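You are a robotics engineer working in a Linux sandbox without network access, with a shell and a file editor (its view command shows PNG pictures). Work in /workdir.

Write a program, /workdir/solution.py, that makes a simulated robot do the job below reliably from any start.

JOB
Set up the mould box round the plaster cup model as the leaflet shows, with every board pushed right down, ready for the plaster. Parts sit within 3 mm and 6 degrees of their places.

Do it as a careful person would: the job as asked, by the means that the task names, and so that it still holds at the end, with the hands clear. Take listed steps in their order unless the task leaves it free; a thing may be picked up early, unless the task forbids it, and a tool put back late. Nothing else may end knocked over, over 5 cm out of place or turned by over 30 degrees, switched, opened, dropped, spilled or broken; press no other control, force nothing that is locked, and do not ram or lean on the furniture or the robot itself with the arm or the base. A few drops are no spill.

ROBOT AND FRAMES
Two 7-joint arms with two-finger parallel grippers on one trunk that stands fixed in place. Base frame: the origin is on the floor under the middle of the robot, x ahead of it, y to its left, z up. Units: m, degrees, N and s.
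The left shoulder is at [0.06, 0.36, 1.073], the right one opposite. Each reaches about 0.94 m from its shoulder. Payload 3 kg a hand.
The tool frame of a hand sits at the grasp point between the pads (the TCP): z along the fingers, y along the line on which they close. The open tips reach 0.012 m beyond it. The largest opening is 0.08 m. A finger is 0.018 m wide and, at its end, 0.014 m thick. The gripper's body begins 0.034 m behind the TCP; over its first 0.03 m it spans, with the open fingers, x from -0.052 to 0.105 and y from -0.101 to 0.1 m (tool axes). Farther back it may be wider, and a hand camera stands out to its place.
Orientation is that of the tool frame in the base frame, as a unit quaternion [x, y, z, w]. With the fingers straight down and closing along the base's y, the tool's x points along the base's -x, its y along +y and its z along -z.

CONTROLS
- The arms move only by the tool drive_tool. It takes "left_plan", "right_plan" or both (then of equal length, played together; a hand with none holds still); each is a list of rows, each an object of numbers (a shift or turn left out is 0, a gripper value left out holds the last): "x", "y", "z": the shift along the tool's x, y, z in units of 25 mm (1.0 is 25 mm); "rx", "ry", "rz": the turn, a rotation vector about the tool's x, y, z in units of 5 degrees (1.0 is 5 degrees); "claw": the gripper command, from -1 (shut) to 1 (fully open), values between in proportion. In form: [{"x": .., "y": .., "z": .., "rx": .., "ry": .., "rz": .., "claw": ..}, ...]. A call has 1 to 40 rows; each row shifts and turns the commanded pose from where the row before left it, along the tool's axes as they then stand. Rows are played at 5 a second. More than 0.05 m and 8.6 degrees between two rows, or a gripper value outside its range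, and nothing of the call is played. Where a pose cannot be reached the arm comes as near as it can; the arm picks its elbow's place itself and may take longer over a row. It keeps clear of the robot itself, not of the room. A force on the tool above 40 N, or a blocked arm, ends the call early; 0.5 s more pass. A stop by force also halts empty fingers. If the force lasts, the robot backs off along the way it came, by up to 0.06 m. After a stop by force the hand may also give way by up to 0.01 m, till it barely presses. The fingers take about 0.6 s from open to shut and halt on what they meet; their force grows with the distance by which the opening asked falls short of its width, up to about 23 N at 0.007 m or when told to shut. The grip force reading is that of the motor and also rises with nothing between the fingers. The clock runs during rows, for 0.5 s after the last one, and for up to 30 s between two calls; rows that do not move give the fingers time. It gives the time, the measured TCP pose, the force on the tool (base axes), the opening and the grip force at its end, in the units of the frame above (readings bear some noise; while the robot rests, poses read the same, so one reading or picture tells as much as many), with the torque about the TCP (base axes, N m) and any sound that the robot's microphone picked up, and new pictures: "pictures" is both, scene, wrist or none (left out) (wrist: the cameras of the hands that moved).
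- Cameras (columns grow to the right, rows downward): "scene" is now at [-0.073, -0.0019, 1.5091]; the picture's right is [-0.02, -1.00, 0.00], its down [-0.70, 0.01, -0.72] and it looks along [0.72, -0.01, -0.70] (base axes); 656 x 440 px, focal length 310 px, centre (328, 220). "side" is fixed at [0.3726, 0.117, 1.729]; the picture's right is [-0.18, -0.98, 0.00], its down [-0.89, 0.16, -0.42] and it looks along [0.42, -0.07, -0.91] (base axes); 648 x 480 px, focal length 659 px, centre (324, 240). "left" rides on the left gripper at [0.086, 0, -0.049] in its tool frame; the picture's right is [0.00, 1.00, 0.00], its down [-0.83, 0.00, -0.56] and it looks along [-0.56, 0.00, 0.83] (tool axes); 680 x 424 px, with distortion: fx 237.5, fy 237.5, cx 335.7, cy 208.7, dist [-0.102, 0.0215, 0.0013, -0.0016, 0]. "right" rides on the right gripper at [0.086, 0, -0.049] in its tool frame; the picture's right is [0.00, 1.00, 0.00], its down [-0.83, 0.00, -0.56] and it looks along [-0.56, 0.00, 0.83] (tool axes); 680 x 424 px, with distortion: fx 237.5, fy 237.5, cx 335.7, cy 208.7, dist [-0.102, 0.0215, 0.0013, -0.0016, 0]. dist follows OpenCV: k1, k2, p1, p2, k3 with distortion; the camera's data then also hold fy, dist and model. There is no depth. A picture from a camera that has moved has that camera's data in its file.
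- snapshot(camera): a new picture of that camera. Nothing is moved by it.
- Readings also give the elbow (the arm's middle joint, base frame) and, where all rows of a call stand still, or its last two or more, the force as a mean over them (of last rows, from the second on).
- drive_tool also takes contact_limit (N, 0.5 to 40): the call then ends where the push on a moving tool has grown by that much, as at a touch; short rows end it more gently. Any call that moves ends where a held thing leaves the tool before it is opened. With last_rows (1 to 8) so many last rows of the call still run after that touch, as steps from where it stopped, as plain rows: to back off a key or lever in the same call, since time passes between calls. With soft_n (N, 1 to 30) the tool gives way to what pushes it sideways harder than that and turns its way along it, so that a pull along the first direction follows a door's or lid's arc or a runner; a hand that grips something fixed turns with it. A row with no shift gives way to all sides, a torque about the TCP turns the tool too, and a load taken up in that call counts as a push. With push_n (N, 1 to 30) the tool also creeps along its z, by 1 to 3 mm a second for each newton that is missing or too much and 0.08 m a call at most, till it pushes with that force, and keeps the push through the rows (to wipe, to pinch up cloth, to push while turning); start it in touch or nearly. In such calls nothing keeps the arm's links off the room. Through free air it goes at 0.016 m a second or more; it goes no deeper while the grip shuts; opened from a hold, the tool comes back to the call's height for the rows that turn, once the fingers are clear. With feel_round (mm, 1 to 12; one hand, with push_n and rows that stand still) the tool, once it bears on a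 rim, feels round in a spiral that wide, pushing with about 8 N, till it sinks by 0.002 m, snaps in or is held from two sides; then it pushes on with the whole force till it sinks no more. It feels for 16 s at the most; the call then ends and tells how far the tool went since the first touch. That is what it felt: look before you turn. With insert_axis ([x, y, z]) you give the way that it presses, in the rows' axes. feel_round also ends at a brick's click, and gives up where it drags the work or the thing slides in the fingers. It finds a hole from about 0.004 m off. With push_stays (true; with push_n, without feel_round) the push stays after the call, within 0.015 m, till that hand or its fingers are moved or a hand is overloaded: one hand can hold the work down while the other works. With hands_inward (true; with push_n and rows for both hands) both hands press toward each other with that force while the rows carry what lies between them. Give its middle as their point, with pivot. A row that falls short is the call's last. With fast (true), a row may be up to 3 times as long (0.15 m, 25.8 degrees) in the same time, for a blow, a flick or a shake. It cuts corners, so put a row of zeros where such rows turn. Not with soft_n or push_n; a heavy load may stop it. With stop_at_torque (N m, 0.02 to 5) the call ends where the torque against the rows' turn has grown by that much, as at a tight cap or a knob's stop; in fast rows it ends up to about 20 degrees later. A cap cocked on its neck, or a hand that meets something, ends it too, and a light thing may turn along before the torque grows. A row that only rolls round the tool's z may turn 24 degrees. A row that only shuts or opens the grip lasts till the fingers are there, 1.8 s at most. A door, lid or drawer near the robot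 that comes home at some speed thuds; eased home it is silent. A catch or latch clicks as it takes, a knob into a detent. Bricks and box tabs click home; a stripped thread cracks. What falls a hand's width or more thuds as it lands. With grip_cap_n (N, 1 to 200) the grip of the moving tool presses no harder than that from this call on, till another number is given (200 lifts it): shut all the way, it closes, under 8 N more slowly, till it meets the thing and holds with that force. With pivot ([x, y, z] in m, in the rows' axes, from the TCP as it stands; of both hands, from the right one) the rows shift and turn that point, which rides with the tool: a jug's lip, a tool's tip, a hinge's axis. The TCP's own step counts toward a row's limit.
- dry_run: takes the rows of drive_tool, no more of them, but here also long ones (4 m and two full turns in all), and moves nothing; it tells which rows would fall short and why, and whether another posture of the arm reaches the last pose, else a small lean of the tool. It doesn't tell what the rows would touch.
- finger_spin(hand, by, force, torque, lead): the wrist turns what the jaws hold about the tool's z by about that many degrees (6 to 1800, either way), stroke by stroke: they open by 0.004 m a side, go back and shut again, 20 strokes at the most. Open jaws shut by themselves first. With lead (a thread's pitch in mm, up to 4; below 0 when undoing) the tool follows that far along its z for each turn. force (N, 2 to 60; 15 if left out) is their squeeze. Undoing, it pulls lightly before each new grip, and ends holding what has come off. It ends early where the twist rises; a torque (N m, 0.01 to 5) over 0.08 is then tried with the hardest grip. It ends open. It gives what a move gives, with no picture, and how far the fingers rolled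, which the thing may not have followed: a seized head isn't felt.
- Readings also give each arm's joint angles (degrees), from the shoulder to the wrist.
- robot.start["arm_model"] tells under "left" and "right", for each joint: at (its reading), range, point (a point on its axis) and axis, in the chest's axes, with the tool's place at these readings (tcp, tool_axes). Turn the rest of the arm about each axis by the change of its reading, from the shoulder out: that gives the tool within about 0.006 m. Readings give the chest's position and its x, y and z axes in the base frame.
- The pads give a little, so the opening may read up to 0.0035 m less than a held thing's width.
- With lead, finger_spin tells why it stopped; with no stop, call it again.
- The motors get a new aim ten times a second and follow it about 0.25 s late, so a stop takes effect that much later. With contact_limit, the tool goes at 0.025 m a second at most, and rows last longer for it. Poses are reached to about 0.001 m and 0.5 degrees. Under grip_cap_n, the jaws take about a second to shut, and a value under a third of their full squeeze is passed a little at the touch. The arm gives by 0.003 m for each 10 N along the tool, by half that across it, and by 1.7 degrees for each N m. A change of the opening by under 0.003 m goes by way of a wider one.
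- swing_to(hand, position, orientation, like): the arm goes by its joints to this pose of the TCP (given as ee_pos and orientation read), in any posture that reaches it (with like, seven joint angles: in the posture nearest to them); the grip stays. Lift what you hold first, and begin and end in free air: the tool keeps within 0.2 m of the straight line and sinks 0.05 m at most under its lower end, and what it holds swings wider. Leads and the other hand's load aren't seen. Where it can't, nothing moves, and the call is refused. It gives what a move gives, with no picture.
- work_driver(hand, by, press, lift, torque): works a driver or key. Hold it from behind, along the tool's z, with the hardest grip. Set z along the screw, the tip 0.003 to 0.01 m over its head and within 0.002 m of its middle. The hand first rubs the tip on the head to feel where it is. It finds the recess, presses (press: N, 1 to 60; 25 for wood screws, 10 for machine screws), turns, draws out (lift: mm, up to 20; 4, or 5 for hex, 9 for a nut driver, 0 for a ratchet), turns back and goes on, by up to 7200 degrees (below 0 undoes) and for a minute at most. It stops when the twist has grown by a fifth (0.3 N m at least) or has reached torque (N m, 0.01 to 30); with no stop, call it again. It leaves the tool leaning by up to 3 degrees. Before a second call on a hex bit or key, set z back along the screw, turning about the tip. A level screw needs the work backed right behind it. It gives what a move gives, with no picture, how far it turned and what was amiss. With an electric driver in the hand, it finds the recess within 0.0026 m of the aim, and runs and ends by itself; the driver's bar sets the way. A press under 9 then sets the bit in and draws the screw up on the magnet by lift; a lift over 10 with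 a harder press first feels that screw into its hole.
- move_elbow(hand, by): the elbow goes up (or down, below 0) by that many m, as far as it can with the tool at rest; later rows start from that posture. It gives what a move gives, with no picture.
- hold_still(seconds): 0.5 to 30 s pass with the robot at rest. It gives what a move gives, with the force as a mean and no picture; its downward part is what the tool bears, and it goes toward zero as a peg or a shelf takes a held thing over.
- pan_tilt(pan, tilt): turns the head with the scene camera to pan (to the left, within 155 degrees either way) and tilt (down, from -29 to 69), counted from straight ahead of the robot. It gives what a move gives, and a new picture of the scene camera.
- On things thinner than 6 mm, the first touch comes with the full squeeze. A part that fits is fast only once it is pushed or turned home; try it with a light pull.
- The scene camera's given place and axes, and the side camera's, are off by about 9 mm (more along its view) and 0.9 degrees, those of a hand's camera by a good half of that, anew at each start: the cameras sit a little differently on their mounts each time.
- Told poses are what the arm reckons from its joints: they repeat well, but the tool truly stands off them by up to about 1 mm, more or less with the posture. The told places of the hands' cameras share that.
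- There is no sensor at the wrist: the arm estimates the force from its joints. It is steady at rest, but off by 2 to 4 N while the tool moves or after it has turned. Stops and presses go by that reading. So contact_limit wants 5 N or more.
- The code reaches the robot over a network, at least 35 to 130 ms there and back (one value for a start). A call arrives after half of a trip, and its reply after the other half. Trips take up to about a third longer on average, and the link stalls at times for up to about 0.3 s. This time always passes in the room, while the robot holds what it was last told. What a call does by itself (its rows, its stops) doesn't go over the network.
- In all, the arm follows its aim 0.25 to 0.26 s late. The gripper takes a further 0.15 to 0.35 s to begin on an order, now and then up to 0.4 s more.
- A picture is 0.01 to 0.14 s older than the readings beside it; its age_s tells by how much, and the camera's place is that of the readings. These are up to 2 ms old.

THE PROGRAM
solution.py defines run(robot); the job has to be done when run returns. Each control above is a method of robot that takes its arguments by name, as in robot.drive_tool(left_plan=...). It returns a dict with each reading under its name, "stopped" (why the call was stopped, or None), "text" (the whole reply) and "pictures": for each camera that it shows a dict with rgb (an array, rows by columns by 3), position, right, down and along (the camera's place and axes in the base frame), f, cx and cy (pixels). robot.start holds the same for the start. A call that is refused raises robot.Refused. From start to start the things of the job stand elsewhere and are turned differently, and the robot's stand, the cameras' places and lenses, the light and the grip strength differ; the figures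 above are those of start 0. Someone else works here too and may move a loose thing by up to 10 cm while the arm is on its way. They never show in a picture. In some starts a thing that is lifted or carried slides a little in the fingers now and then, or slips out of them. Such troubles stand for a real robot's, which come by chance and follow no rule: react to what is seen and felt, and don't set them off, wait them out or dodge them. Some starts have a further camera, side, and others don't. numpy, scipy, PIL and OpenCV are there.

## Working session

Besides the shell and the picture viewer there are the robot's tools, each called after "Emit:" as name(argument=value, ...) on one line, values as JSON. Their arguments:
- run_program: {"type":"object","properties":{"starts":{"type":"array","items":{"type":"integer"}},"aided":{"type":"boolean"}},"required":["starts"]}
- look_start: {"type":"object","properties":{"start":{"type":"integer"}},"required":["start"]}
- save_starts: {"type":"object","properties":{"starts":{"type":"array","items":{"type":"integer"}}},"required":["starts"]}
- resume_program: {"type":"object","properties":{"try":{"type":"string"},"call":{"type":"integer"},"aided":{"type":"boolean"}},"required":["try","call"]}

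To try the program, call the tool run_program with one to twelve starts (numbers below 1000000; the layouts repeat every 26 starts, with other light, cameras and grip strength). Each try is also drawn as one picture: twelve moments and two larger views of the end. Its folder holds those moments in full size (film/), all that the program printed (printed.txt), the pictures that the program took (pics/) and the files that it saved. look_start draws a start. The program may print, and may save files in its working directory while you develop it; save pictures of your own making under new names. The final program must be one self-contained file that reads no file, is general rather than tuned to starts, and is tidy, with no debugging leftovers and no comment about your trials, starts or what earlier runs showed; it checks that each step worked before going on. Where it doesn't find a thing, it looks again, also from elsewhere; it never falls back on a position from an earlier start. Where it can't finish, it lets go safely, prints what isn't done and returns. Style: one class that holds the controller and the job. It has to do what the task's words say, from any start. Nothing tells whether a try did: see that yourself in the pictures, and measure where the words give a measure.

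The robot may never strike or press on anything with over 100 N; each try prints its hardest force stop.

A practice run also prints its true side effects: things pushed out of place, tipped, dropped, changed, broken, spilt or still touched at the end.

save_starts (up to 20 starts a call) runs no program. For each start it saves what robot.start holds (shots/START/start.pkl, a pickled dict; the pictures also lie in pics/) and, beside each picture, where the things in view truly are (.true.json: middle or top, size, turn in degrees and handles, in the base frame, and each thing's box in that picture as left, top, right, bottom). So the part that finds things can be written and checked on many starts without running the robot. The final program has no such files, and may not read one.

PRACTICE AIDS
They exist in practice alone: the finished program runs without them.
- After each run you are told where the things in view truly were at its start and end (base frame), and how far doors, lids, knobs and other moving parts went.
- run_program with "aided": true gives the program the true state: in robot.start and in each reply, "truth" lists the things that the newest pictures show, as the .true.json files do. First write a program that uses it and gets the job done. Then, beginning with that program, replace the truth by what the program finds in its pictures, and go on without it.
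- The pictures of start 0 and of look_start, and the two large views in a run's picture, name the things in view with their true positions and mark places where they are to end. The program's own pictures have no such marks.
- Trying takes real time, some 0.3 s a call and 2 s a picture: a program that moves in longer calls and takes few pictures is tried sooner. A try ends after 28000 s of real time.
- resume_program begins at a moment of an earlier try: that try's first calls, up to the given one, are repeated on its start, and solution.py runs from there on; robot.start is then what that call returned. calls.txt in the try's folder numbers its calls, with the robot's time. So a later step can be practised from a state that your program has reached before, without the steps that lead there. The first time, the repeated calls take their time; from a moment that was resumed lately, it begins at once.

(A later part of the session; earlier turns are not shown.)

View /tmp/e3.png

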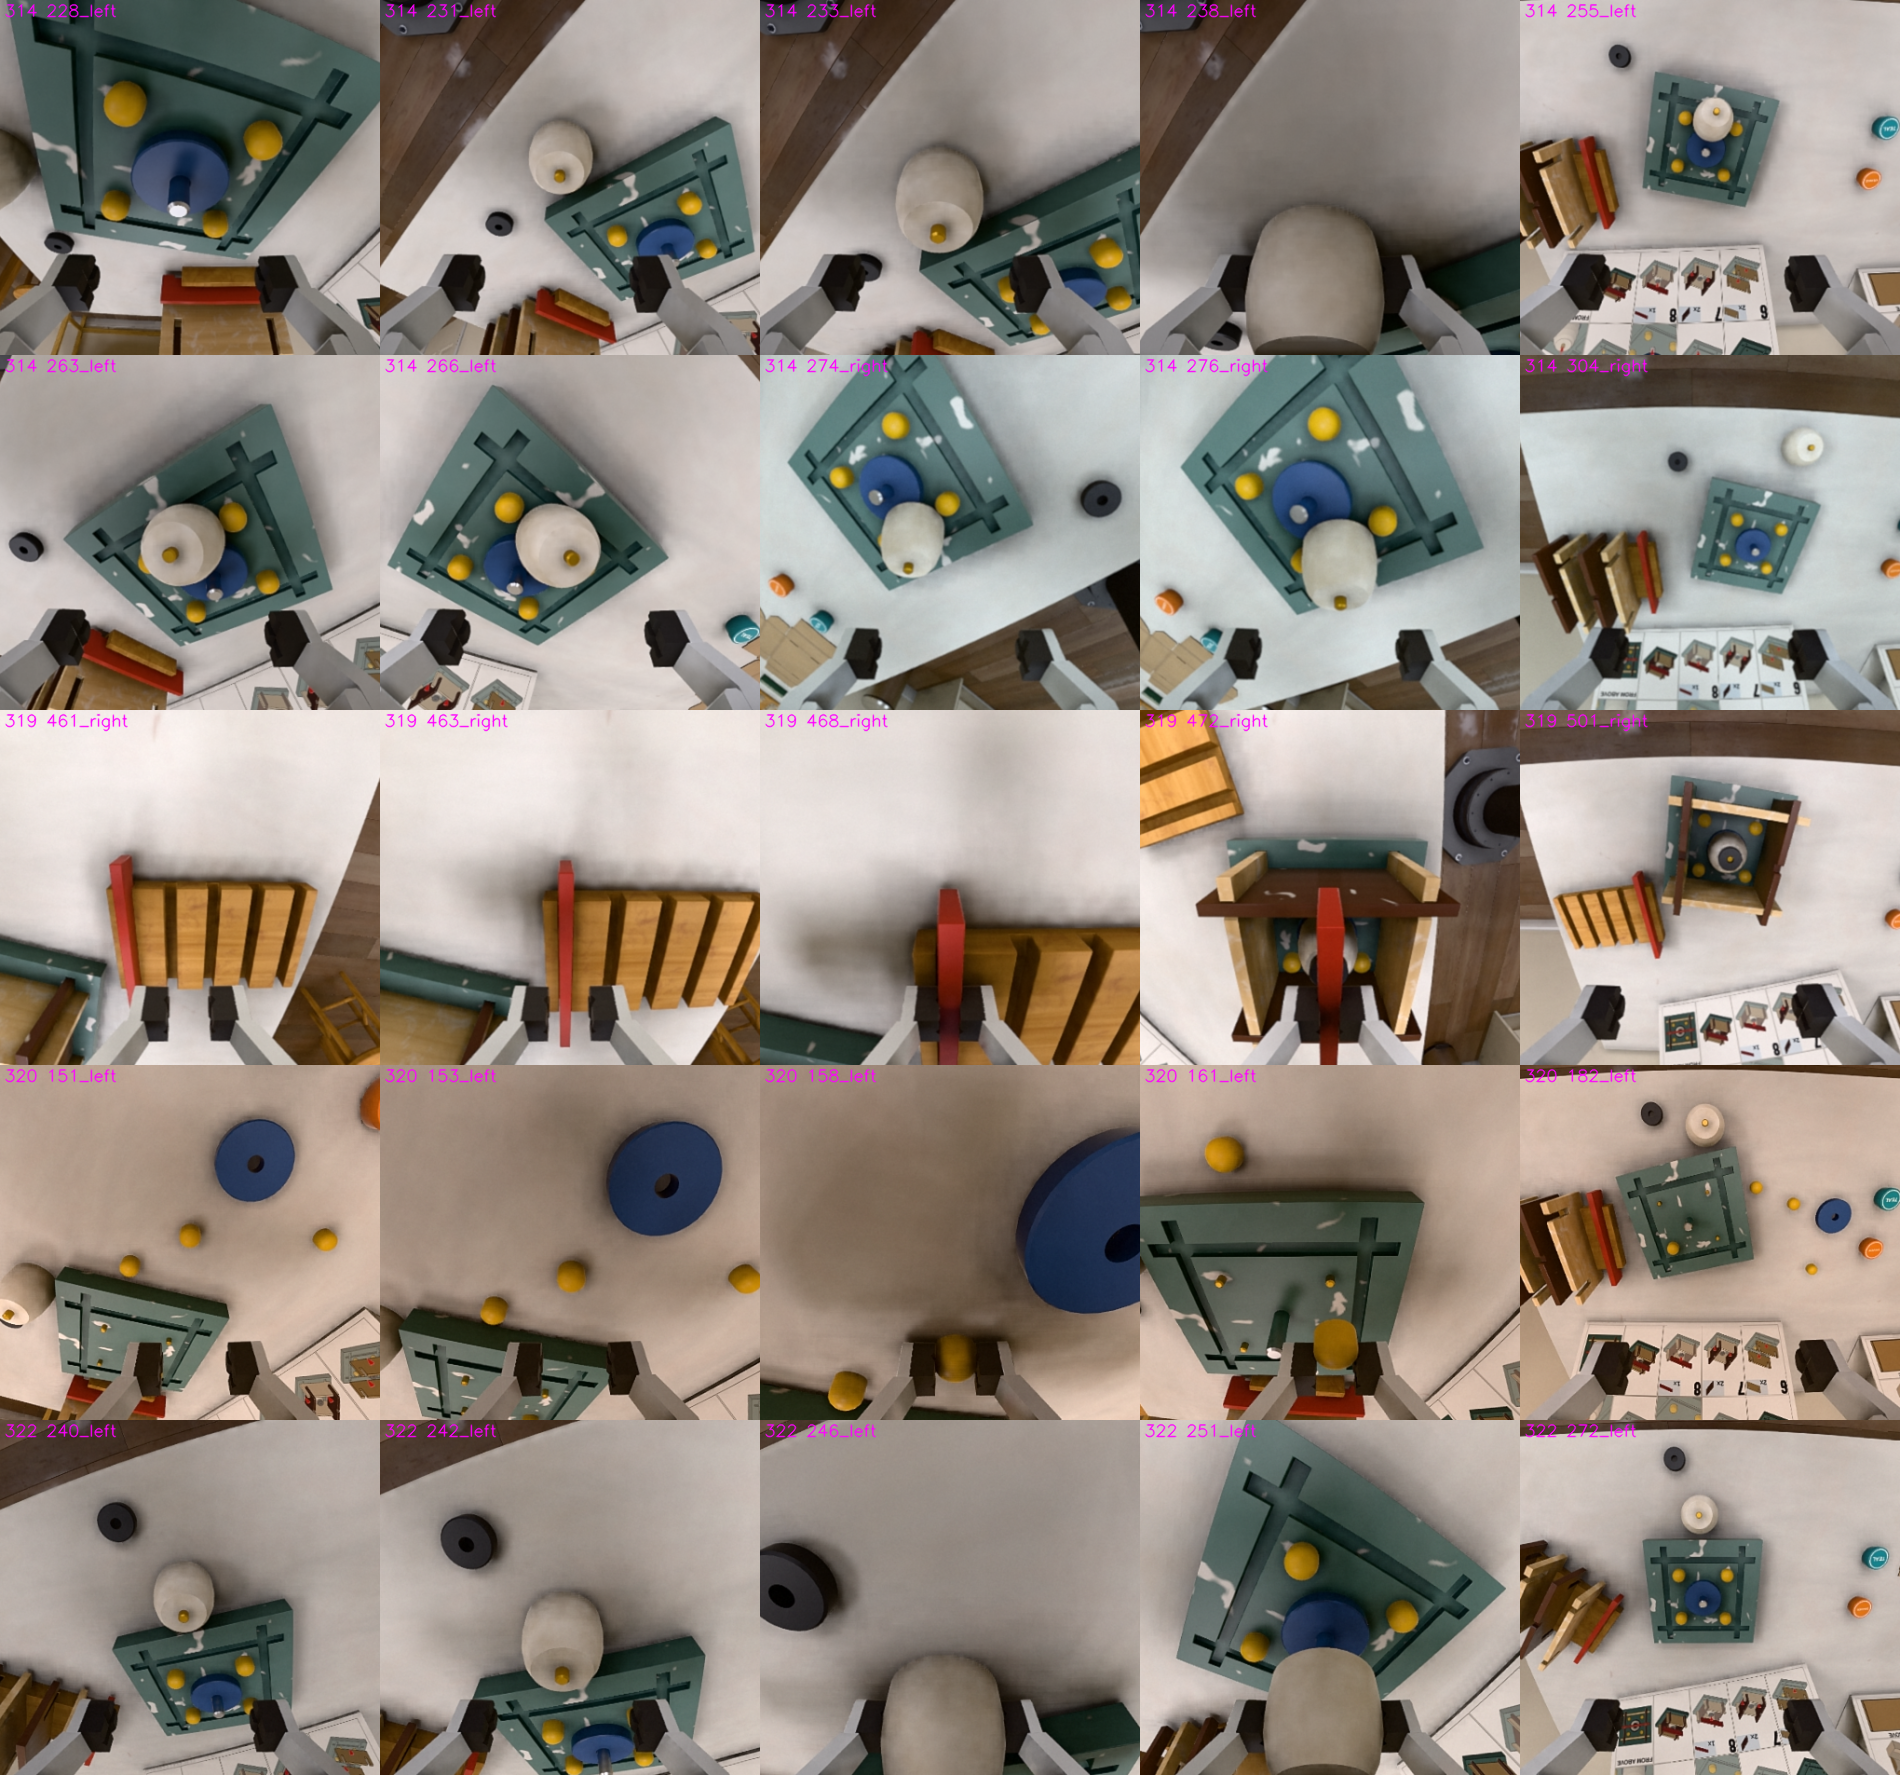

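```bash
cd /workdir && for p in "319 425 460" "320 135 165" "322 225 255"; do set -- $p; echo "== $1"; sed -n "$2,$3p" runs/028_start$1/calls.txt | awk '{printf "%s:%s ", $1,$2} END{print ""}'; ls runs/028_start$1/pics | grep png | tr '\n' ' ' | cut -c1-2000; echo; done; grep -n "    def " solution.py | sed -n 95,200p
```

```text
== 319
425:558.6 426:558.7 427:562.4 428:564.9 429:566.2 430:567.2 431:569.3 432:570.6 433:571.5 434:572.5 435:574.4 436:575.7 437:576.7 438:579.6 439:581.1 440:583.0 441:585.0 442:586.3 443:589.4 444:592.3 445:593.3 446:593.3 447:595.3 448:595.3 449:596.9 450:596.9 451:598.5 452:598.5 453:600.5 454:600.6 455:605.8 456:608.9 457:611.4 458:611.6 459:614.0 460:614.1 
000_left.png 000_right.png 000_scene.png 000_side.png 009_right.png 015_right.png 023_right.png 029_right.png 032_right.png 047_left.png 053_left.png 061_left.png 067_left.png 072_left.png 078_left.png 083_left.png 087_left.png 091_left.png 096_left.png 100_left.png 109_left.png 111_left.png 113_left.png 118_left.png 123_left.png 125_left.png 134_left.png 138_left.png 140_left.png 145_left.png 149_left.png 151_left.png 157_left.png 159_left.png 162_left.png 165_left.png 168_left.png 171_left.png 176_left.png 180_left.png 182_left.png 186_left.png 191_left.png 193_left.png 200_left.png 202_left.png 204_left.png 209_left.png 212_left.png 214_left.png 222_left.png 225_left.png 227_left.png 233_left.png 236_left.png 238_left.png 246_left.png 249_left.png 251_left.png 255_left.png 259_left.png 261_left.png 269_left.png 271_left.png 281_left.png 288_right.png 290_right.png 296_right.png 300_right.png 302_right.png 306_right.png 311_right.png 315_right.png 322_right.png 330_right.png 333_right.png 335_right.png 342_right.png 346_right.png 348_right.png 355_right.png 363_right.png 366_right.png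 368_right.png 373_right.png 378_right.png 380_right.png 384_right.png 393_right.png 401_right.png 405_right.png 407_right.png 413_right.png 417_right.png 420_right.png 424_right.png 432_right.png 456_right.png 461_right.png 463_right.png 468_right.png 472_right.png 493_right.png 495_right.png 497_right.png 499_right.png 501_right.png 506_right.png 508_right.png 513_right.png 517_right.png 519_right.png 527_right.png 534_right.png 

== 320
135:171.1 136:171.1 137:173.9 138:175.3 139:178.2 140:179.3 141:181.3 142:183.2 143:184.6 144:187.3 145:187.4 146:189.3 147:189.4 148:191.4 149:192.3 150:192.4 151:193.9 152:194.0 153:195.9 154:196.0 155:205.3 156:208.2 157:209.4 158:209.4 159:212.4 160:213.8 161:213.8 162:216.8 163:218.2 164:218.2 165:224.2 
000_left.png 000_right.png 000_scene.png 000_side.png 010_right.png 016_right.png 024_right.png 030_right.png 034_right.png 049_left.png 055_left.png 063_left.png 069_left.png 073_left.png 079_left.png 084_left.png 088_left.png 092_left.png 097_left.png 101_left.png 111_left.png 113_left.png 115_left.png 120_left.png 125_left.png 127_left.png 131_left.png 136_left.png 142_left.png 149_left.png 151_left.png 153_left.png 158_left.png 161_left.png 172_left.png 174_left.png 177_left.png 179_left.png 182_left.png 187_left.png 190_left.png 193_left.png 197_left.png 199_left.png 203_left.png 207_left.png 209_left.png 214_left.png 216_left.png 219_left.png 223_left.png 226_left.png 228_left.png 236_left.png 239_left.png 241_left.png 246_left.png 250_left.png 252_left.png 260_left.png 263_left.png 265_left.png 270_left.png 274_left.png 276_left.png 284_left.png 287_left.png 289_left.png 294_left.png 299_left.png 301_left.png 306_left.png 308_left.png 310_left.png 315_left.png 319_left.png 321_left.png 326_left.png 328_left.png 336_left.png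 343_right.png 345_right.png 351_right.png 355_right.png 357_right.png 365_right.png 372_right.png 375_right.png 378_right.png 384_right.png 388_right.png 390_right.png 394_right.png 400_right.png 425_right.png 428_right.png 430_right.png 435_right.png 440_right.png 442_right.png 447_right.png 453_right.png 461_right.png 464_right.png 466_right.png 471_right.png 475_right.png 477_right.png 481_right.png 488_right.png 495_right.png 499_right.png 501_right.png 506_right.png 510_right.png 512_right.png 519_right.png 526_right.png 

== 322
225:305.8 226:307.9 227:308.9 228:311.0 229:311.1 230:313.1 231:313.3 232:315.3 233:315.4 234:317.3 235:317.4 236:319.5 237:319.6 238:328.1 239:331.1 240:332.5 241:332.7 242:335.7 243:337.2 244:337.3 245:340.3 246:341.8 247:341.9 248:355.8 249:356.7 250:356.8 251:359.1 252:359.2 253:360.3 254:363.5 255:365.2 
000_left.png 000_right.png 000_scene.png 000_side.png 010_right.png 016_right.png 024_right.png 030_right.png 035_right.png 050_left.png 056_left.png 064_left.png 070_left.png 074_left.png 080_left.png 085_left.png 090_left.png 093_left.png 098_left.png 102_left.png 104_left.png 109_left.png 114_left.png 116_left.png 122_left.png 126_left.png 131_left.png 138_left.png 140_left.png 148_left.png 151_left.png 153_left.png 157_left.png 161_left.png 163_left.png 171_left.png 173_left.png 176_left.png 179_left.png 182_left.png 185_left.png 191_left.png 194_left.png 196_left.png 200_left.png 204_left.png 206_left.png 213_left.png 216_left.png 218_left.png 222_left.png 227_left.png 229_left.png 236_left.png 240_left.png 242_left.png 246_left.png 251_left.png 264_left.png 266_left.png 268_left.png 270_left.png 272_left.png 277_left.png 280_left.png 283_left.png 287_left.png 289_left.png 293_left.png 297_left.png 299_left.png 305_left.png 309_left.png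 314_left.png 320_left.png 322_left.png 324_left.png 329_left.png 333_left.png 335_left.png 342_left.png 344_left.png 353_left.png 361_right.png 363_right.png 369_right.png 373_right.png 375_right.png 382_right.png 390_right.png 393_right.png 395_right.png 400_right.png 404_right.png 406_right.png 415_right.png 422_right.png 425_right.png 427_right.png 433_right.png 438_right.png 440_right.png 444_right.png 453_right.png 460_right.png 464_right.png 466_right.png 472_right.png 477_right.png 479_right.png 483_right.png 489_right.png 512_right.png 520_left.png 528_left.png 536_right.png 538_right.png 544_right.png 548_right.png 550_right.png 559_right.png 567_right.png 

1417:    def choose(self, step):
1423:    def slide_clear(self, step, cost):
1437:    def plan_stand(self, hand, kind, grip, cloud):
1451:    def clear_path(self, path, opening, cloud, own, margin):
1459:    def plan_rescue(self, part):
1477:    def plan_onward(self, load, cloud):
1486:    def plan_swap(self, load, cloud):
1513:    def plan_press(self, kind, frame, along, but):
1527:    def plan_slide(self, slide):
1536:    def take_over(self, hand):
1542:    def view_from(self, hand, frame):
1550:    def rise(self, hand):
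1559:    def find_plate(self):
1570:    def set_up_camera(self, hand):
1588:    def get_ready(self):
1602:    def survey(self):
1623:    def check_boards(self, views):
1636:    def check_small_parts(self, views):
1649:    def travel(self, hand, goal, opening=None):
1664:    def grasp(self, hand, kind, goal):
1673:    def holds(self, hand, kind):
1676:    def let_go(self, hand, opening, way=(0.0, 0.0, 0.0)):
1683:    def slide_plate(self, slide):
1702:    def viewpoints(self, plan, part, turn):
1715:    def pick(self, plan, part):
1743:    def unslipped(self, view, step):
1764:    def set_down(self, frame):
1778:    def place_pose(self, step):
1785:    def sight(self, step):
1791:    def put(self, plan, step):
1797:        def goal(height):
1832:    def touch(self, hand, frame, spare, force):
1839:    def lift_off(self, hand):
1843:    def press(self, step, along):
1853:    def press_home(self, step):
1864:    def close_views(self, kind, at):
1877:    def examine(self, part):
1887:    def right_up(self, part):
1901:    def way_out(self, part):
1906:        def gaps(shift):
1910:        def merit(draw):
1922:    def draw_out(self, part):
1948:    def make_way(self, part):
1962:    def free_up(self, part):
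1969:    def drag(self, hand, frame, draw, **options):
1978:    def inspect(self, plan, part):
1996:    def rescue(self, part):
2026:    def carries(self, load):
2029:    def stand_up(self):
2043:    def hangs_true(self):
2054:    def hand_over(self, grip):
2076:    def make_room(self, step):
2093:    def seated(self, step):
2104:    def check(self, step):
2109:    def attempt(self, step):
2128:    def tidy_up(self):
2140:    def covered(self, step):
2146:    def build(self):
2161:    def run(self):
```

```bash
cd /workdir && n=$(grep -n "def put_on\|def seat\|def place\|def lower" solution.py | head -1 | cut -d: -f1); echo $n; sed -n 1590,2171p solution.py
```

```text
1778
        if not self.find_plate():
            return 'the casting plate was not found'
        for hand in HANDS[::-1]:
            if not self.set_up_camera(hand):
                return f'the {hand} hand cannot see the plate clearly'
        self.middle = self.plate[:3, 3]
        self.table_map = self.grid(self.middle, MAP_HALF, MAP_CELL, TABLE)
        self.note_surroundings(self.survey())
        ahead = np.degrees(np.arctan2(self.middle[1], self.middle[0])) if self.leaflet is None else yaw_of(self.leaflet)
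        self.plate = self.plate @ pose(yaw=90.0 * round((ahead - yaw_of(self.plate)) / 90.0))
        return None

    def survey(self):
        """Look over the table from above, with either hand, until every part that is still wanted has been found.

        Returns the views.
        """
        views = []
        for hand, scale, yaw in ((self.active, 1.0, 0), (OTHER[self.active], 0.8, -30), (OTHER[self.active], 1.5, 40)):
            self.rise(hand)
            side = np.sign(self.shoulder[hand][1])
            for x, y in ((-0.10, 0.17), (-0.27, 0.08), (-0.27, -0.10), (-0.10, -0.19), (-0.02, 0.0)):
                spot = self.middle + (scale * x, scale * y * side, 0.0)
                views.append(self.view_from(hand, hand_pose((*spot[:2], HIGH - 0.01), side * yaw, -8)))
            self.check_boards(views[-5:])
            if self.leaflet is None:
                self.leaflet = self.find_leaflet(views[-5:])
            self.take_stock(views)
            if not self.missing():
                self.check_small_parts(views[-5:])
                break
        return views

    def check_boards(self, views):
        """Follow the plate, and reopen the step of any board that no longer stands in its seat and isn't held by others."""
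        standing = [step for step in self.steps if step.done and step.kind in BOARD]
        if not self.follow_plate(views[-1]):
            for step in standing:
                step.done = False
            self.follow_plate(views[-1])
            for step in standing:
                step.done = True
        for step in standing:
            if step.kind == standing[-1].kind and not any(self.in_place(view, step) for view in views[::-1]):
                step.done = step.checked = False

    def check_small_parts(self, views):
        """While the box is still open, reopen the step of a key or of the ring that has been knocked out of its seat."""
        if any(part.stray for part in self.loose) or any(step.done and step.kind == 'dark' for step in self.steps):
            return
        for step in self.steps:
            if step.done and step.kind in ('key', 'ring') and not self.still_seated(views, step):
                close = self.close_views(step.kind, self.plate @ step.seat)
                if len(close) > 1 and self.follow_plate(close[-1]) and not self.still_seated(close, step):
                    step.done = step.checked = False
                    self.loose.append(Record(kind=step.kind, frame=self.plate @ step.seat, stray=True))

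    # ------------------------------------------------------------------ handling

    def travel(self, hand, goal, opening=None):
        """Go to a pose by the lowest way that keeps the hand and its load clear of everything."""
        self.take_over(hand)
        start, cloud = self.aim[hand], self.obstacles()
        bodies = [(np.eye(4), finger_boxes(max(self.opening(hand), opening or 0.0)) + body_boxes())]
        if self.load is not None:
            bodies.append((inverse(self.load.grip), part_boxes(self.load.kind)))
        for height in np.arange(max(start[2, 3], goal[2, 3]), HIGH + 0.1, 0.015):
            up, over = (raised(end, height - end[2, 3]) for end in (start, goal))
            path = [self.within_reach(hand, frame, 0.004) for frame in [up] + self.between(hand, up, over, 0.035)]
            if all(min(self.clearance(frame @ offset, boxes, cloud), lowest(frame @ offset, boxes) - TABLE) > 0.014
                   for frame in path for offset, boxes in bodies):
                break
        return self.go(hand, path[0], *path, path[-1], goal, opening=opening, rest=2, step=0.036)

    def grasp(self, hand, kind, goal):
        """Go straight down round a thing and shut the fingers. Returns whether they hold its width."""
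        self.settle(hand, raised(goal, self.aim[hand][2, 3] - goal[2, 3]), tries=1)
        stopped = self.move(hand, goal, step=0.02, contact_limit=8.0)
        if not stopped:
            self.settle(hand, goal, tries=1)
            self.set_fingers(hand, 0.0)
        return not stopped and self.holds(hand, kind)

    def holds(self, hand, kind):
        return -0.0045 < self.opening(hand) - HOLD[kind][0] < 0.0015

    def let_go(self, hand, opening, way=(0.0, 0.0, 0.0)):
        """Open the fingers, draw them back along this way in the tool's axes, and lift the hand."""
        self.set_fingers(hand, opening)
        self.load, self.aim[hand] = None, self.tool(hand)
        back = self.aim[hand] @ pose(-0.03 * np.array(way))
        self.go(hand, back, self.within_reach(hand, raised(back, HOVER), 0.003), step=0.02, rest=2)

    def slide_plate(self, slide):
        """Draw the plate over the table."""
        before = self.plate
        kind, plan = self.plan_slide(slide)
        if plan is None:
            return
        hand = plan.hand
        self.travel(hand, raised(plan.pick, HOVER + 0.02), self.wide(kind))
        if not self.follow_plate(self.look(hand)) or gap(self.plate, before) > 0.006:
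            self.survey()
            return
        goal = shifted(plan.pick, self.plate[:3, 3] - before[:3, 3])
        if self.grasp(hand, kind, goal):
            self.move(hand, shifted(goal, slide), step=0.012, rest=2)
            self.plate = shifted(self.plate, (self.tool(hand)[:3, 3] - goal[:3, 3]) * (1, 1, 0))
        self.let_go(hand, self.wide(kind))
        if not self.follow_plate(self.look(hand)):
            self.survey()

    def viewpoints(self, plan, part, turn):
        """Poses of the hand from which to look at a part before it is gripped, as they follow from its latest frame."""
        if part.kind in ROUND:
            for height in (OVER_ALL - TABLE, HOVER):
                yield raised(part.frame @ turn @ plan.grip, height)
            return
        over = turn @ shifted(plan.grip, (min(0.0, -0.009 - plan.grip[0, 3]), 0.0, HOVER))
        beside = [self.within_reach(plan.hand, part.frame @ shifted(over, (0.0, side, 0.03)), 0.01) for side in (-0.05, 0.05)]
        _, frame = self.best_pose(plan.hand, beside, self.wide(part.kind), self.obstacles())
        if frame is not None:
            yield frame
        yield part.frame @ over

    def pick(self, plan, part):
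        """Take up a part. Returns whether it is in the hand."""
        hand, kind, views = plan.hand, part.kind, []
        turn = inverse(part.frame) @ plan.pick @ inverse(plan.grip)
        self.stands = [stand for stand in self.stands if gap(stand, part.frame) > 0.004]
        for goal in self.viewpoints(plan, part, turn):
            if not self.travel(hand, self.within_reach(hand, goal, 0.004), self.wide(kind)):
                self.refused.append((hand, plan.pick))
                return False
            views = views * (kind in BOARD) + [self.look(hand)]
            found = self.locate(views, part)
            if found is None and (kind in ROUND or len(views) > 1):
                return False
            part.frame = part.frame if found is None else found
        frame = part.frame @ turn
        if found is None:
            return False
        if kind in BOARD:
            self.go(hand, self.within_reach(hand, raised(frame @ plan.grip, 0.04), 0.003), step=0.025)
        if not self.grasp(hand, kind, frame @ plan.grip):
            self.let_go(hand, self.wide(kind))
            return False
        held = between_pads(inverse(self.tool(hand)) @ frame)
        self.loose = [other for other in self.loose if other is not part]
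        self.load = Record(kind=kind, hand=hand, grip=inverse(held), source=self.tool(hand) @ held, view=self.look(hand))
        self.load.mark, self.load.share = self.fit_held(self.load.view, held)
        return not self.move(hand, raised(self.aim[hand], 0.03), step=0.012)

    def unslipped(self, view, step):
        """Whether the load sits in the fingers as it did when it was taken; if not, its new grip is noted."""
        load = self.load
        if not self.holds(load.hand, load.kind):
            return False
        if load.kind in BOARD and self.unchanged(view) > 0.68:
            return True
        frame, share = self.fit_held(view, load.mark, SLIDES)
        if load.kind in BOARD and share < 0.7:
            swung = self.fit_held(view, load.mark, SWINGS)
            frame, share = swung if swung[1] > 0.7 else (frame, share)
        points = [(side * BOARD_HALF * (load.kind in BOARD), 0.0, 0.0) for side in (-1, 1)]
        slip = min(np.abs(apply(before @ frame, points) - points)[:, ::2].max() for before in (inverse(load.mark), load.grip))
        leeway = 1.0 + 0.3 * step.slips
        if slip < leeway * 0.0027 and share * leeway ** 2 > 0.4 * load.share:
            return True
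        step.slips += 1
        if load.kind in BOARD and share > 0.7:
            load.grip = inverse(between_pads(frame))
        return False

    def set_down(self, frame):
        """Stand the load at this frame, on the table or in its slot of the rack, and let go of it."""
        load, hand = self.load, self.load.hand
        if self.opening(hand) > 0.004:
            self.travel(hand, self.within_reach(hand, raised(frame @ load.grip, 0.04), 0.003))
            for aside in (0.0, 0.0015, -0.0015, 0.003, -0.003):
                goal = frame @ pose((0.0, aside, 0.0)) @ load.grip
                self.go(hand, raised(goal, 0.03), step=0.008, rest=2)
                self.settle(hand, raised(goal, 0.03))
                self.move(hand, raised(goal, -0.008), step=0.003, contact_limit=7.0)
                if frame[2, 3] < TABLE + 0.002 or self.miss(hand, goal)[0][2] > -0.01 or not self.holds(hand, load.kind):
                    break
        self.let_go(hand, self.wide(load.kind))

    def place_pose(self, step):
        """How the load is to be turned in its seat for the easiest pose of the hand, or None if there is none."""
        load, seat = self.load, self.plate @ step.seat
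        turns = [pose(yaw=yaw) for yaw in ((0.0, 180.0) if load.kind in BOARD else np.arange(0.0, 360.0, 15.0))]
        _, frame = self.best_pose(load.hand, [seat @ turn @ load.grip for turn in turns], self.wide(load.kind), self.obstacles())
        return None if frame is None else inverse(seat) @ frame @ inverse(load.grip)

    def sight(self, step):
        """Look at the load and at the plate under it. Returns whether both are as they should be."""
        load = self.load
        view = self.look(load.hand)
        return self.unslipped(view, step) and self.follow_plate(view, [(view.tool @ inverse(load.grip), part_boxes(load.kind))])

    def put(self, plan, step):
        """Carry the load to its seat and lower it in. Returns whether it is past every rim."""
        load, hand, gates = self.load, plan.hand, GATES[step.kind]
        step.misses = 0
        turn = inverse(self.plate @ step.seat) @ plan.place @ inverse(plan.grip)

        def goal(height):
            return raised(self.plate @ step.seat @ turn @ pose((*HOPS[step.misses], 0.0)) @ load.grip, height)

        for _ in range(3):
            before = self.plate
            over = goal(max(gates[0][0] + 0.014, OVER_ALL - 0.04 - (self.plate @ step.seat)[2, 3]))
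            if not self.travel(hand, self.within_reach(hand, over, 0.004)) or not self.sight(step):
                return False
            if gap(self.plate, before) < 0.005:
                break
            turn = self.place_pose(step)
            if turn is None:
                return False
        foot = inverse(load.grip)[:3, 3]
        self.go(hand, goal(gates[0][0]), step=0.02, rest=2)
        for start, end in gates:
            while True:
                if not self.sight(step):
                    return False
                self.move(hand, goal(start))
                self.settle(hand, goal(start), foot)
                self.move(hand, goal(end), step=0.003, rest=2, contact_limit=10.0)
                short = -self.miss(hand, goal(max(end, 0.0)))[0][2]
                if not self.holds(hand, load.kind):
                    return False
                if short < (0.0016 if end > 0.0 else 0.0022):
                    break
                self.move(hand, goal(start), step=0.004, rest=2)
                step.misses += 1
                if step.misses == len(HOPS):
                    return False
        if end > 0.0:
            self.move(hand, goal(-0.003), step=0.004, contact_limit=12.0)
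        return True

    def touch(self, hand, frame, spare, force):
        """Bring the shut fingertips down on something that stands up to spare over this pose, till they push that hard."""
        self.travel(hand, self.within_reach(hand, raised(frame, max(0.02, spare + 0.015)), 0.003), 0.0)
        self.go(hand, raised(frame, spare + 0.006), step=0.02)
        self.move(hand, raised(frame, -0.014), step=0.003, contact_limit=force)
        self.aim[hand] = self.tool(hand)

    def lift_off(self, hand):
        self.move(hand, raised(self.aim[hand], 0.008), step=0.004, rest=0)
        self.go(hand, self.within_reach(hand, raised(self.aim[hand], 0.025), 0.003), step=0.02)

    def press(self, step, along):
        """Push a board down with the shut fingertips near this place along it. Returns how high its top still stands."""
        hand, frame = self.plan_press(step.kind, self.plate @ step.seat, along, step)
        if hand is None:
            return np.inf
        self.touch(hand, frame, step.proud, 30.0)
        step.proud = max(0.0, -self.miss(hand, frame)[0][2])
        self.lift_off(hand)
        return step.proud

    def press_home(self, step):
        """Press a board in the middle, and at its ends too if it stands proud. Returns whether it is right down."""
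        for _ in range(3):
            if self.press(step, 0.0) < 0.0016:
                return True
            self.press(step, -0.045)
            self.press(step, 0.045)
        return self.press(step, 0.0) < 0.002

    # ------------------------------------------------------------------ parts that have fallen over

    def close_views(self, kind, at):
        """Pictures of a round part at this frame, from close by and from several sides."""
        cloud, skin, views = self.obstacles(), apply(at, part_skin(kind)), []
        top = np.r_[skin[:, :2].mean(0), skin[:, 2].max()]
        hand = min(HANDS, key=lambda hand: np.linalg.norm(top - self.shoulder[hand]))
        for turn in (-75.0, 0.0, 75.0):
            over = hand_pose(top, self.azimuth(hand, top) + 0.5 * TURN_MIDDLE[hand] + turn)
            frames = (self.within_reach(hand, raised(over, height), 0.01) for height in np.arange(0.045, 0.2, 0.015))
< truncated lines 284-303 >
...0, BOARD[part.kind][0]), np.array([0.0, -np.sign(part.frame[2, 1]) * BOARD_THICK / 2, 0.0])
        upright = pose(apply(part.frame, foot), yaw_of(part.frame)) @ pose(-foot)
        draw = (apply(upright, top) - apply(part.frame, top)) * (1, 1, 0)
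        hand, frame = self.plan_press(part.kind, shifted(upright, -draw), 0.0, part)
        if hand is None or self.was_refused(hand, frame) \
                or self.clearance(frame, finger_boxes(0.0), self.obstacles(part)) < 0.002:
            return False
        self.drag(hand, frame, draw)
        return True

    def way_out(self, part):
        """The short, level shift that gives a part the most room without driving it into anything; or None."""
        skin, cloud = apply(part.frame, part_skin(part.kind)), self.obstacles(part)
        beside = KDTree(cloud[cloud[:, 2] > skin[:, 2].min() + 0.003])

        def gaps(shift):
            lifted = skin + shift + (0.0, 0.0, 0.002)
            return np.array([distance(apply(inverse(at), lifted), boxes) for at, boxes in self.screens(part)])

        def merit(draw):
            room = sum(beside.query(skin + share * draw)[0].min() / share for share in (0.2, 0.5, 1.0))
            if part.kind in ROUND:
                return room
            driven_in = sum(np.minimum(gaps(share * draw) - touching, 0.0).sum() for share in (0.15, 0.3, 0.6, 1.0))
            astray = max(self.off_ground(skin.mean(0) + draw), 0.0) + self.too_far(skin.mean(0) + draw, EASY_REACH - 0.02)
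            return 0.3 * room + 2.0 * beside.query(skin + draw)[0].mean() + 10.0 * driven_in - 3.0 * astray

        touching, length = np.minimum(gaps(0.0), 0.0), 0.03 if part.kind in ROUND else 0.045
        draw = max((length * heading(yaw_of(part.frame) + yaw) for yaw in range(0, 360, 15)), key=merit)
        return draw if merit(draw) > merit(0.0 * draw) else None

    def draw_out(self, part):
        """Draw a part that can't be gripped where it lies to where there is more room. Returns whether there was a way to try."""
        skin, cloud, draw = apply(part.frame, part_skin(part.kind)), self.obstacles(part), self.way_out(part)
        # The rack may come along with a board that rests on it, so such boards are drawn twice at the most.
        on_rack = part.kind in BOARD and any(distance(apply(inverse(slot), skin), part_boxes('slot')) < 0.004
                                             for slot in self.rack)
        if draw is None or on_rack and self.rack_drags == 2:
            return False
        passed = np.vstack([cloud - share * draw for share in (0.0, 0.5, 1.0)])
        middle = (skin.min(0) + skin.max(0)) / 2
        for ahead in (0.4, 0.8, 0.0, 1.2, -0.5, -1.0) if part.kind in BOARD else (0.2 * (part.kind in DISCS),):
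            spot = (middle + ahead * draw)[:2]
            under = skin[np.linalg.norm(skin[:, :2] - spot, axis=1) < 0.014]
            if not len(under):
                continue
            top = np.r_[spot, under[:, 2].max()]
            frames = [pose(top, yaw) @ tip_pose(tilt) for yaw, tilt in product(range(0, 360, 20), (0, 15, -20))]
            around = np.vstack([passed, skin[skin[:, 2] > top[2] + 0.004]])
            choices = [(*self.best_pose(hand, frames, 0.0, around), hand) for hand in HANDS]
            _, frame, hand = min(choices, key=lambda choice: choice[0])
            if frame is not None:
                self.rack_drags += on_rack
                self.drag(hand, frame, draw, **({'push_n': 6.0} if part.kind in BOARD else {}))
                return True
        return False

    def make_way(self, part):
        """Slide the plate away from a fallen board that lies beside it. Returns whether there was a way to try."""
        skin = apply(part.frame, part_skin(part.kind))
        if part.kind not in BOARD or not self.off_plate(pose(skin.mean(0))):
            return False
        slides = np.vstack([np.zeros(3), self.free_slides()])
        places = self.plate[:3, 3] + slides
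        merit = np.minimum(KDTree(skin).query(places)[0], 0.24) - 0.2 * np.linalg.norm(slides, axis=1) \
            - 2.0 * self.too_far(places, EASY_REACH)
        worth_it = merit.max() > merit[0] + 0.03 and self.plan_slide(slides[merit.argmax()])[1] is not None
        if worth_it:
            self.slide_plate(slides[merit.argmax()])
        return worth_it

    def free_up(self, part):
        """Take away a loose part that stands close to a fallen one. Returns whether there was a way to try."""
        skin = KDTree(apply(part.frame, part_skin(part.kind)))
        rooms = [(skin.query(apply(other.frame, part_skin(other.kind)))[0].min(), other)
                 for other in self.loose if not other.stray]
        return any(self.rescue(other) for room, other in sorted(rooms, key=lambda pair: pair[0]) if room < 0.08)

    def drag(self, hand, frame, draw, **options):
        """Rest the shut fingertips on a part at this pose, and draw it along."""
        self.refused.append((hand, frame))
        self.touch(hand, frame, 0.0, 7.0)
        pressing = raised(self.aim[hand], -0.002)
        self.move(hand, pressing, shifted(pressing, draw), step=0.003, rest=2, **options)
        self.aim[hand] = self.tool(hand)
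        self.lift_off(hand)

    def inspect(self, plan, part):
        """Look at a fallen part from close by and bring its frame up to date. Returns whether it lies as was thought."""
        hand, views = plan.hand, []
        over = raised(part.frame @ plan.grip @ pose(-0.04 * way_in(part.kind, plan.grip)), 0.03)
        beside = [raised(over, 0.04) @ pose((0.0, side, 0.0)) for side in (-0.05, 0.05)]
        for frame in (self.best_pose(hand, beside, plan.opening, self.obstacles())[1], over):
            if frame is not None:
                if not self.travel(hand, frame, plan.opening):
                    return False
                views.append(self.look(hand))
        fit = self.fit_stray(views, part.kind, part.frame, part)
        if fit.share < 0.55 or apart(part.kind, part.frame, fit.frame) > 0.008:
            return False
        middle = part_skin(part.kind).mean(0)
        shift = apply(fit.frame, middle) - apply(part.frame, middle)
        part.frame = fit.frame if part.kind in BOARD else shifted(part.frame, shift)
        return True

    def rescue(self, part):
        """Take up a part that has fallen over and stand it on the table. Returns whether there was a way to try."""
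        for hand in HANDS:
            self.park(hand)
        plan = self.plan_rescue(part)
        if plan is None:
            return False
        hand, way = plan.hand, way_in(part.kind, plan.grip)
        self.refused.append((hand, part.frame @ plan.grip))
        if not self.inspect(plan, part):
            return True
        pick = part.frame @ plan.grip
        self.go(hand, pick @ pose(-0.04 * way), step=0.02, rest=2)
        self.settle(hand, pick @ pose(-0.04 * way))
        self.move(hand, pick, step=0.004, rest=2, contact_limit=7.0)
        if np.linalg.norm(self.miss(hand, pick)[0]) < 0.004:
            self.set_fingers(hand, 0.0)
        if self.carries(plan):
            out = raised(self.aim[hand] @ pose(-0.02 * way), 0.006)
            self.move(hand, out, self.within_reach(hand, raised(out, 0.04), 0.004), step=0.008, contact_limit=12.0)
        self.loose = [other for other in self.loose if other is not part]
        self.load = plan
        if not self.stand_up():
            hand = self.load.hand
            if self.carries(self.load):
                self.travel(hand, self.within_reach(hand, raised(pick, 0.12), 0.004))
                self.move(hand, self.within_reach(hand, pick, 0.004), step=0.005, contact_limit=7.0)
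            self.let_go(hand, plan.opening, way)
        return True

    def carries(self, load):
        return abs(self.opening(load.hand) - load.width) < 0.005

    def stand_up(self):
        """Stand the rescued load on the table, if need be by way of the other hand. Returns whether that is done."""
        for _ in range(6):
            load = self.load
            onward = self.carries(load) and self.plan_onward(load, self.obstacles())
            if not onward or not self.travel(load.hand, self.within_reach(load.hand, onward.frame @ load.grip, 0.003)):
                return False
            if self.carries(load) and self.hangs_true():
                if onward.stand is not None:
                    self.set_down(onward.stand)
                    return True
                self.hand_over(onward.grip)
        return False

    def hangs_true(self):
        """See how a rescued board hangs in the fingers, and note it. Returns whether that is about as was thought."""
        load = self.load
        if load.kind in ROUND:
            return True
        view, before = self.look(load.hand), inverse(load.grip)
        held, share = self.fit_held(view, before, SLIDES + SWINGS)
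        if share > 0.68:
            load.grip = inverse(held)
        return apart(load.kind, before, inverse(load.grip)) < 0.008

    def hand_over(self, grip):
        """Let the other hand take the load with this grip, and draw back the hand that is then empty."""
        load = self.load
        giver, taker = load.hand, OTHER[load.hand]
        start = self.tool(giver) @ inverse(load.grip)
        if self.go(taker, *(start @ grip @ pose((0.0, 0.0, -back)) for back in (0.12, 0.06)), opening=SWAP_OPENING, rest=2):
            fit = self.fit_stray([self.look(hand) for hand in HANDS], load.kind, start)
            take = (fit.frame if fit.share > 0.6 else start) @ grip
            self.go(taker, take @ pose((0.0, 0.0, -0.04)), step=0.02)
            self.move(taker, take, step=0.005, rest=2, contact_limit=7.0)
            if np.linalg.norm(self.miss(taker, take)[0]) < 0.006:
                self.set_fingers(taker, 0.0)
        second = Record(kind=load.kind, hand=taker, grip=grip, width=BOARD_THICK, opening=self.wide(load.kind))
        self.load, empty = (second, load) if self.holds(taker, load.kind) else (load, second)
        self.active = self.load.hand
        self.set_fingers(empty.hand, max(empty.opening, SWAP_OPENING))
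        back = self.aim[empty.hand] @ pose(-0.03 * way_in(empty.kind, empty.grip))
        self.go(empty.hand, back, step=0.01)
        self.go(empty.hand, back @ pose((0.0, 0.0, -0.1)), self.home[empty.hand])

    # ------------------------------------------------------------------ the job

    def make_room(self, step):
        """The plan and the part for a step, after sliding the plate if that makes it easier."""
        group = 'board' if step.kind in BOARD else step.kind
        if any(not self.off_plate(part.frame) for part in self.loose):
            return self.choose(step)
        slide = None if group in self.cramped else self.slide_nearer(step)
        if slide is not None:
            self.slide_plate(slide)
        plan, part = self.choose(step)
        if plan is None or plan.cost > 4.0:
            slide = self.slide_clear(step, plan.cost if plan else np.inf)
            if slide is not None:
                self.cramped.add(group)
                self.slide_plate(slide)
                plan, part = self.choose(step)
        return plan, part

    def seated(self, step):
        """Whether the hand that has just left a part sees it in its seat, from where it is or from higher up."""
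        hand = self.active
        for lift in (0.0, 0.04, 0.04):
            if lift:
                self.go(hand, self.within_reach(hand, raised(self.aim[hand], lift), 0.004), rest=2)
            view = self.look(hand)
            if self.follow_plate(view) and self.in_place(view, step):
                return True
        return False

    def check(self, step):
        """See that a part is in its seat, and push it right down if it is a board. Returns whether all is well."""
        step.done = step.checked = self.seated(step) and (step.kind in ROUND or self.press_home(step) and self.seated(step))
        return step.checked

    def attempt(self, step):
        """One go at a step. Returns whether it has worked."""
        plan, part = self.make_room(step)
        if plan is None:
            any(self.rescue(part) or self.draw_out(part) for part in self.loose if part.kind == step.kind)
            return False
        lifted = self.pick(plan, part)
        if self.load is None:
            return False
        step.source = self.load.source
        if not (lifted and self.put(plan, step)):
            self.set_down(step.source)
            return False
        hand = plan.hand
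        step.proud = max(0.0, (self.tool(hand) @ inverse(self.load.grip))[2, 3] - (self.plate @ step.seat)[2, 3])
        self.let_go(hand, self.wide(step.kind))
        step.done = True
        return self.check(step)

    def tidy_up(self):
        """Set one fallen part upright, the uppermost if that can be done. Returns whether one was tried."""
        for part in self.loose:
            if part.kind in ROUND and (part.stray or all(gap(part.frame, stand) > 0.002 for stand in self.stands)):
                self.examine(part)
        strays = sorted((part for part in self.loose if part.stray),
                        key=lambda part: -apply(part.frame, part_skin(part.kind))[:, 2].mean())
        ways = (self.right_up, self.rescue, self.make_way, self.draw_out, self.free_up)
        tried = self.rescues < 30 and any(way(part) for way, part in product(ways, strays))
        self.rescues += tried
        return tried

    def covered(self, step):
        """Whether a fallen part lies in the way of a step."""
        seat = inverse(self.plate @ step.seat)
        return any(distance(apply(seat @ part.frame, part_skin(part.kind)) * (1, 1, 0), part_boxes(step.kind)) < 0.001
                   for part in self.loose if part.stray)

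    def build(self):
        """Work through the leaflet's steps. Returns what has stopped the work, or None."""
        while step := next((step for step in self.steps if not step.checked), None):
            if self.tidy_up():
                self.survey()
                continue
            at_hand = any(part.kind == step.kind and not part.stray for part in self.loose)
            found = step.done or at_hand and not self.covered(step)
            step.tries += 1 if found else 3
            if step.tries > 9:
                return f'the {NAMES[step.kind]} could not be ' + ('put in place' if at_hand or step.done else 'picked up')
            if not (found and (self.check(step) if step.done else self.attempt(step))):
                self.survey()
        return None

    def run(self):
        trouble = self.get_ready() or self.build()
        for hand in HANDS:
            self.park(hand)
        if trouble:
            undone = ', '.join(NAMES[step.kind] for step in self.steps if not step.checked)
            print(f'Not finished: {trouble}. Not in place: {undone}.')


def run(robot):
    MouldBox(robot).run()
```

```bash
cd /workdir && cmp solution.py runs/028_start324/solution.py && cmp solution.py runs/026_start301/solution.py && echo "same file as in both batches"
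```

```text
same file as in both batches
```

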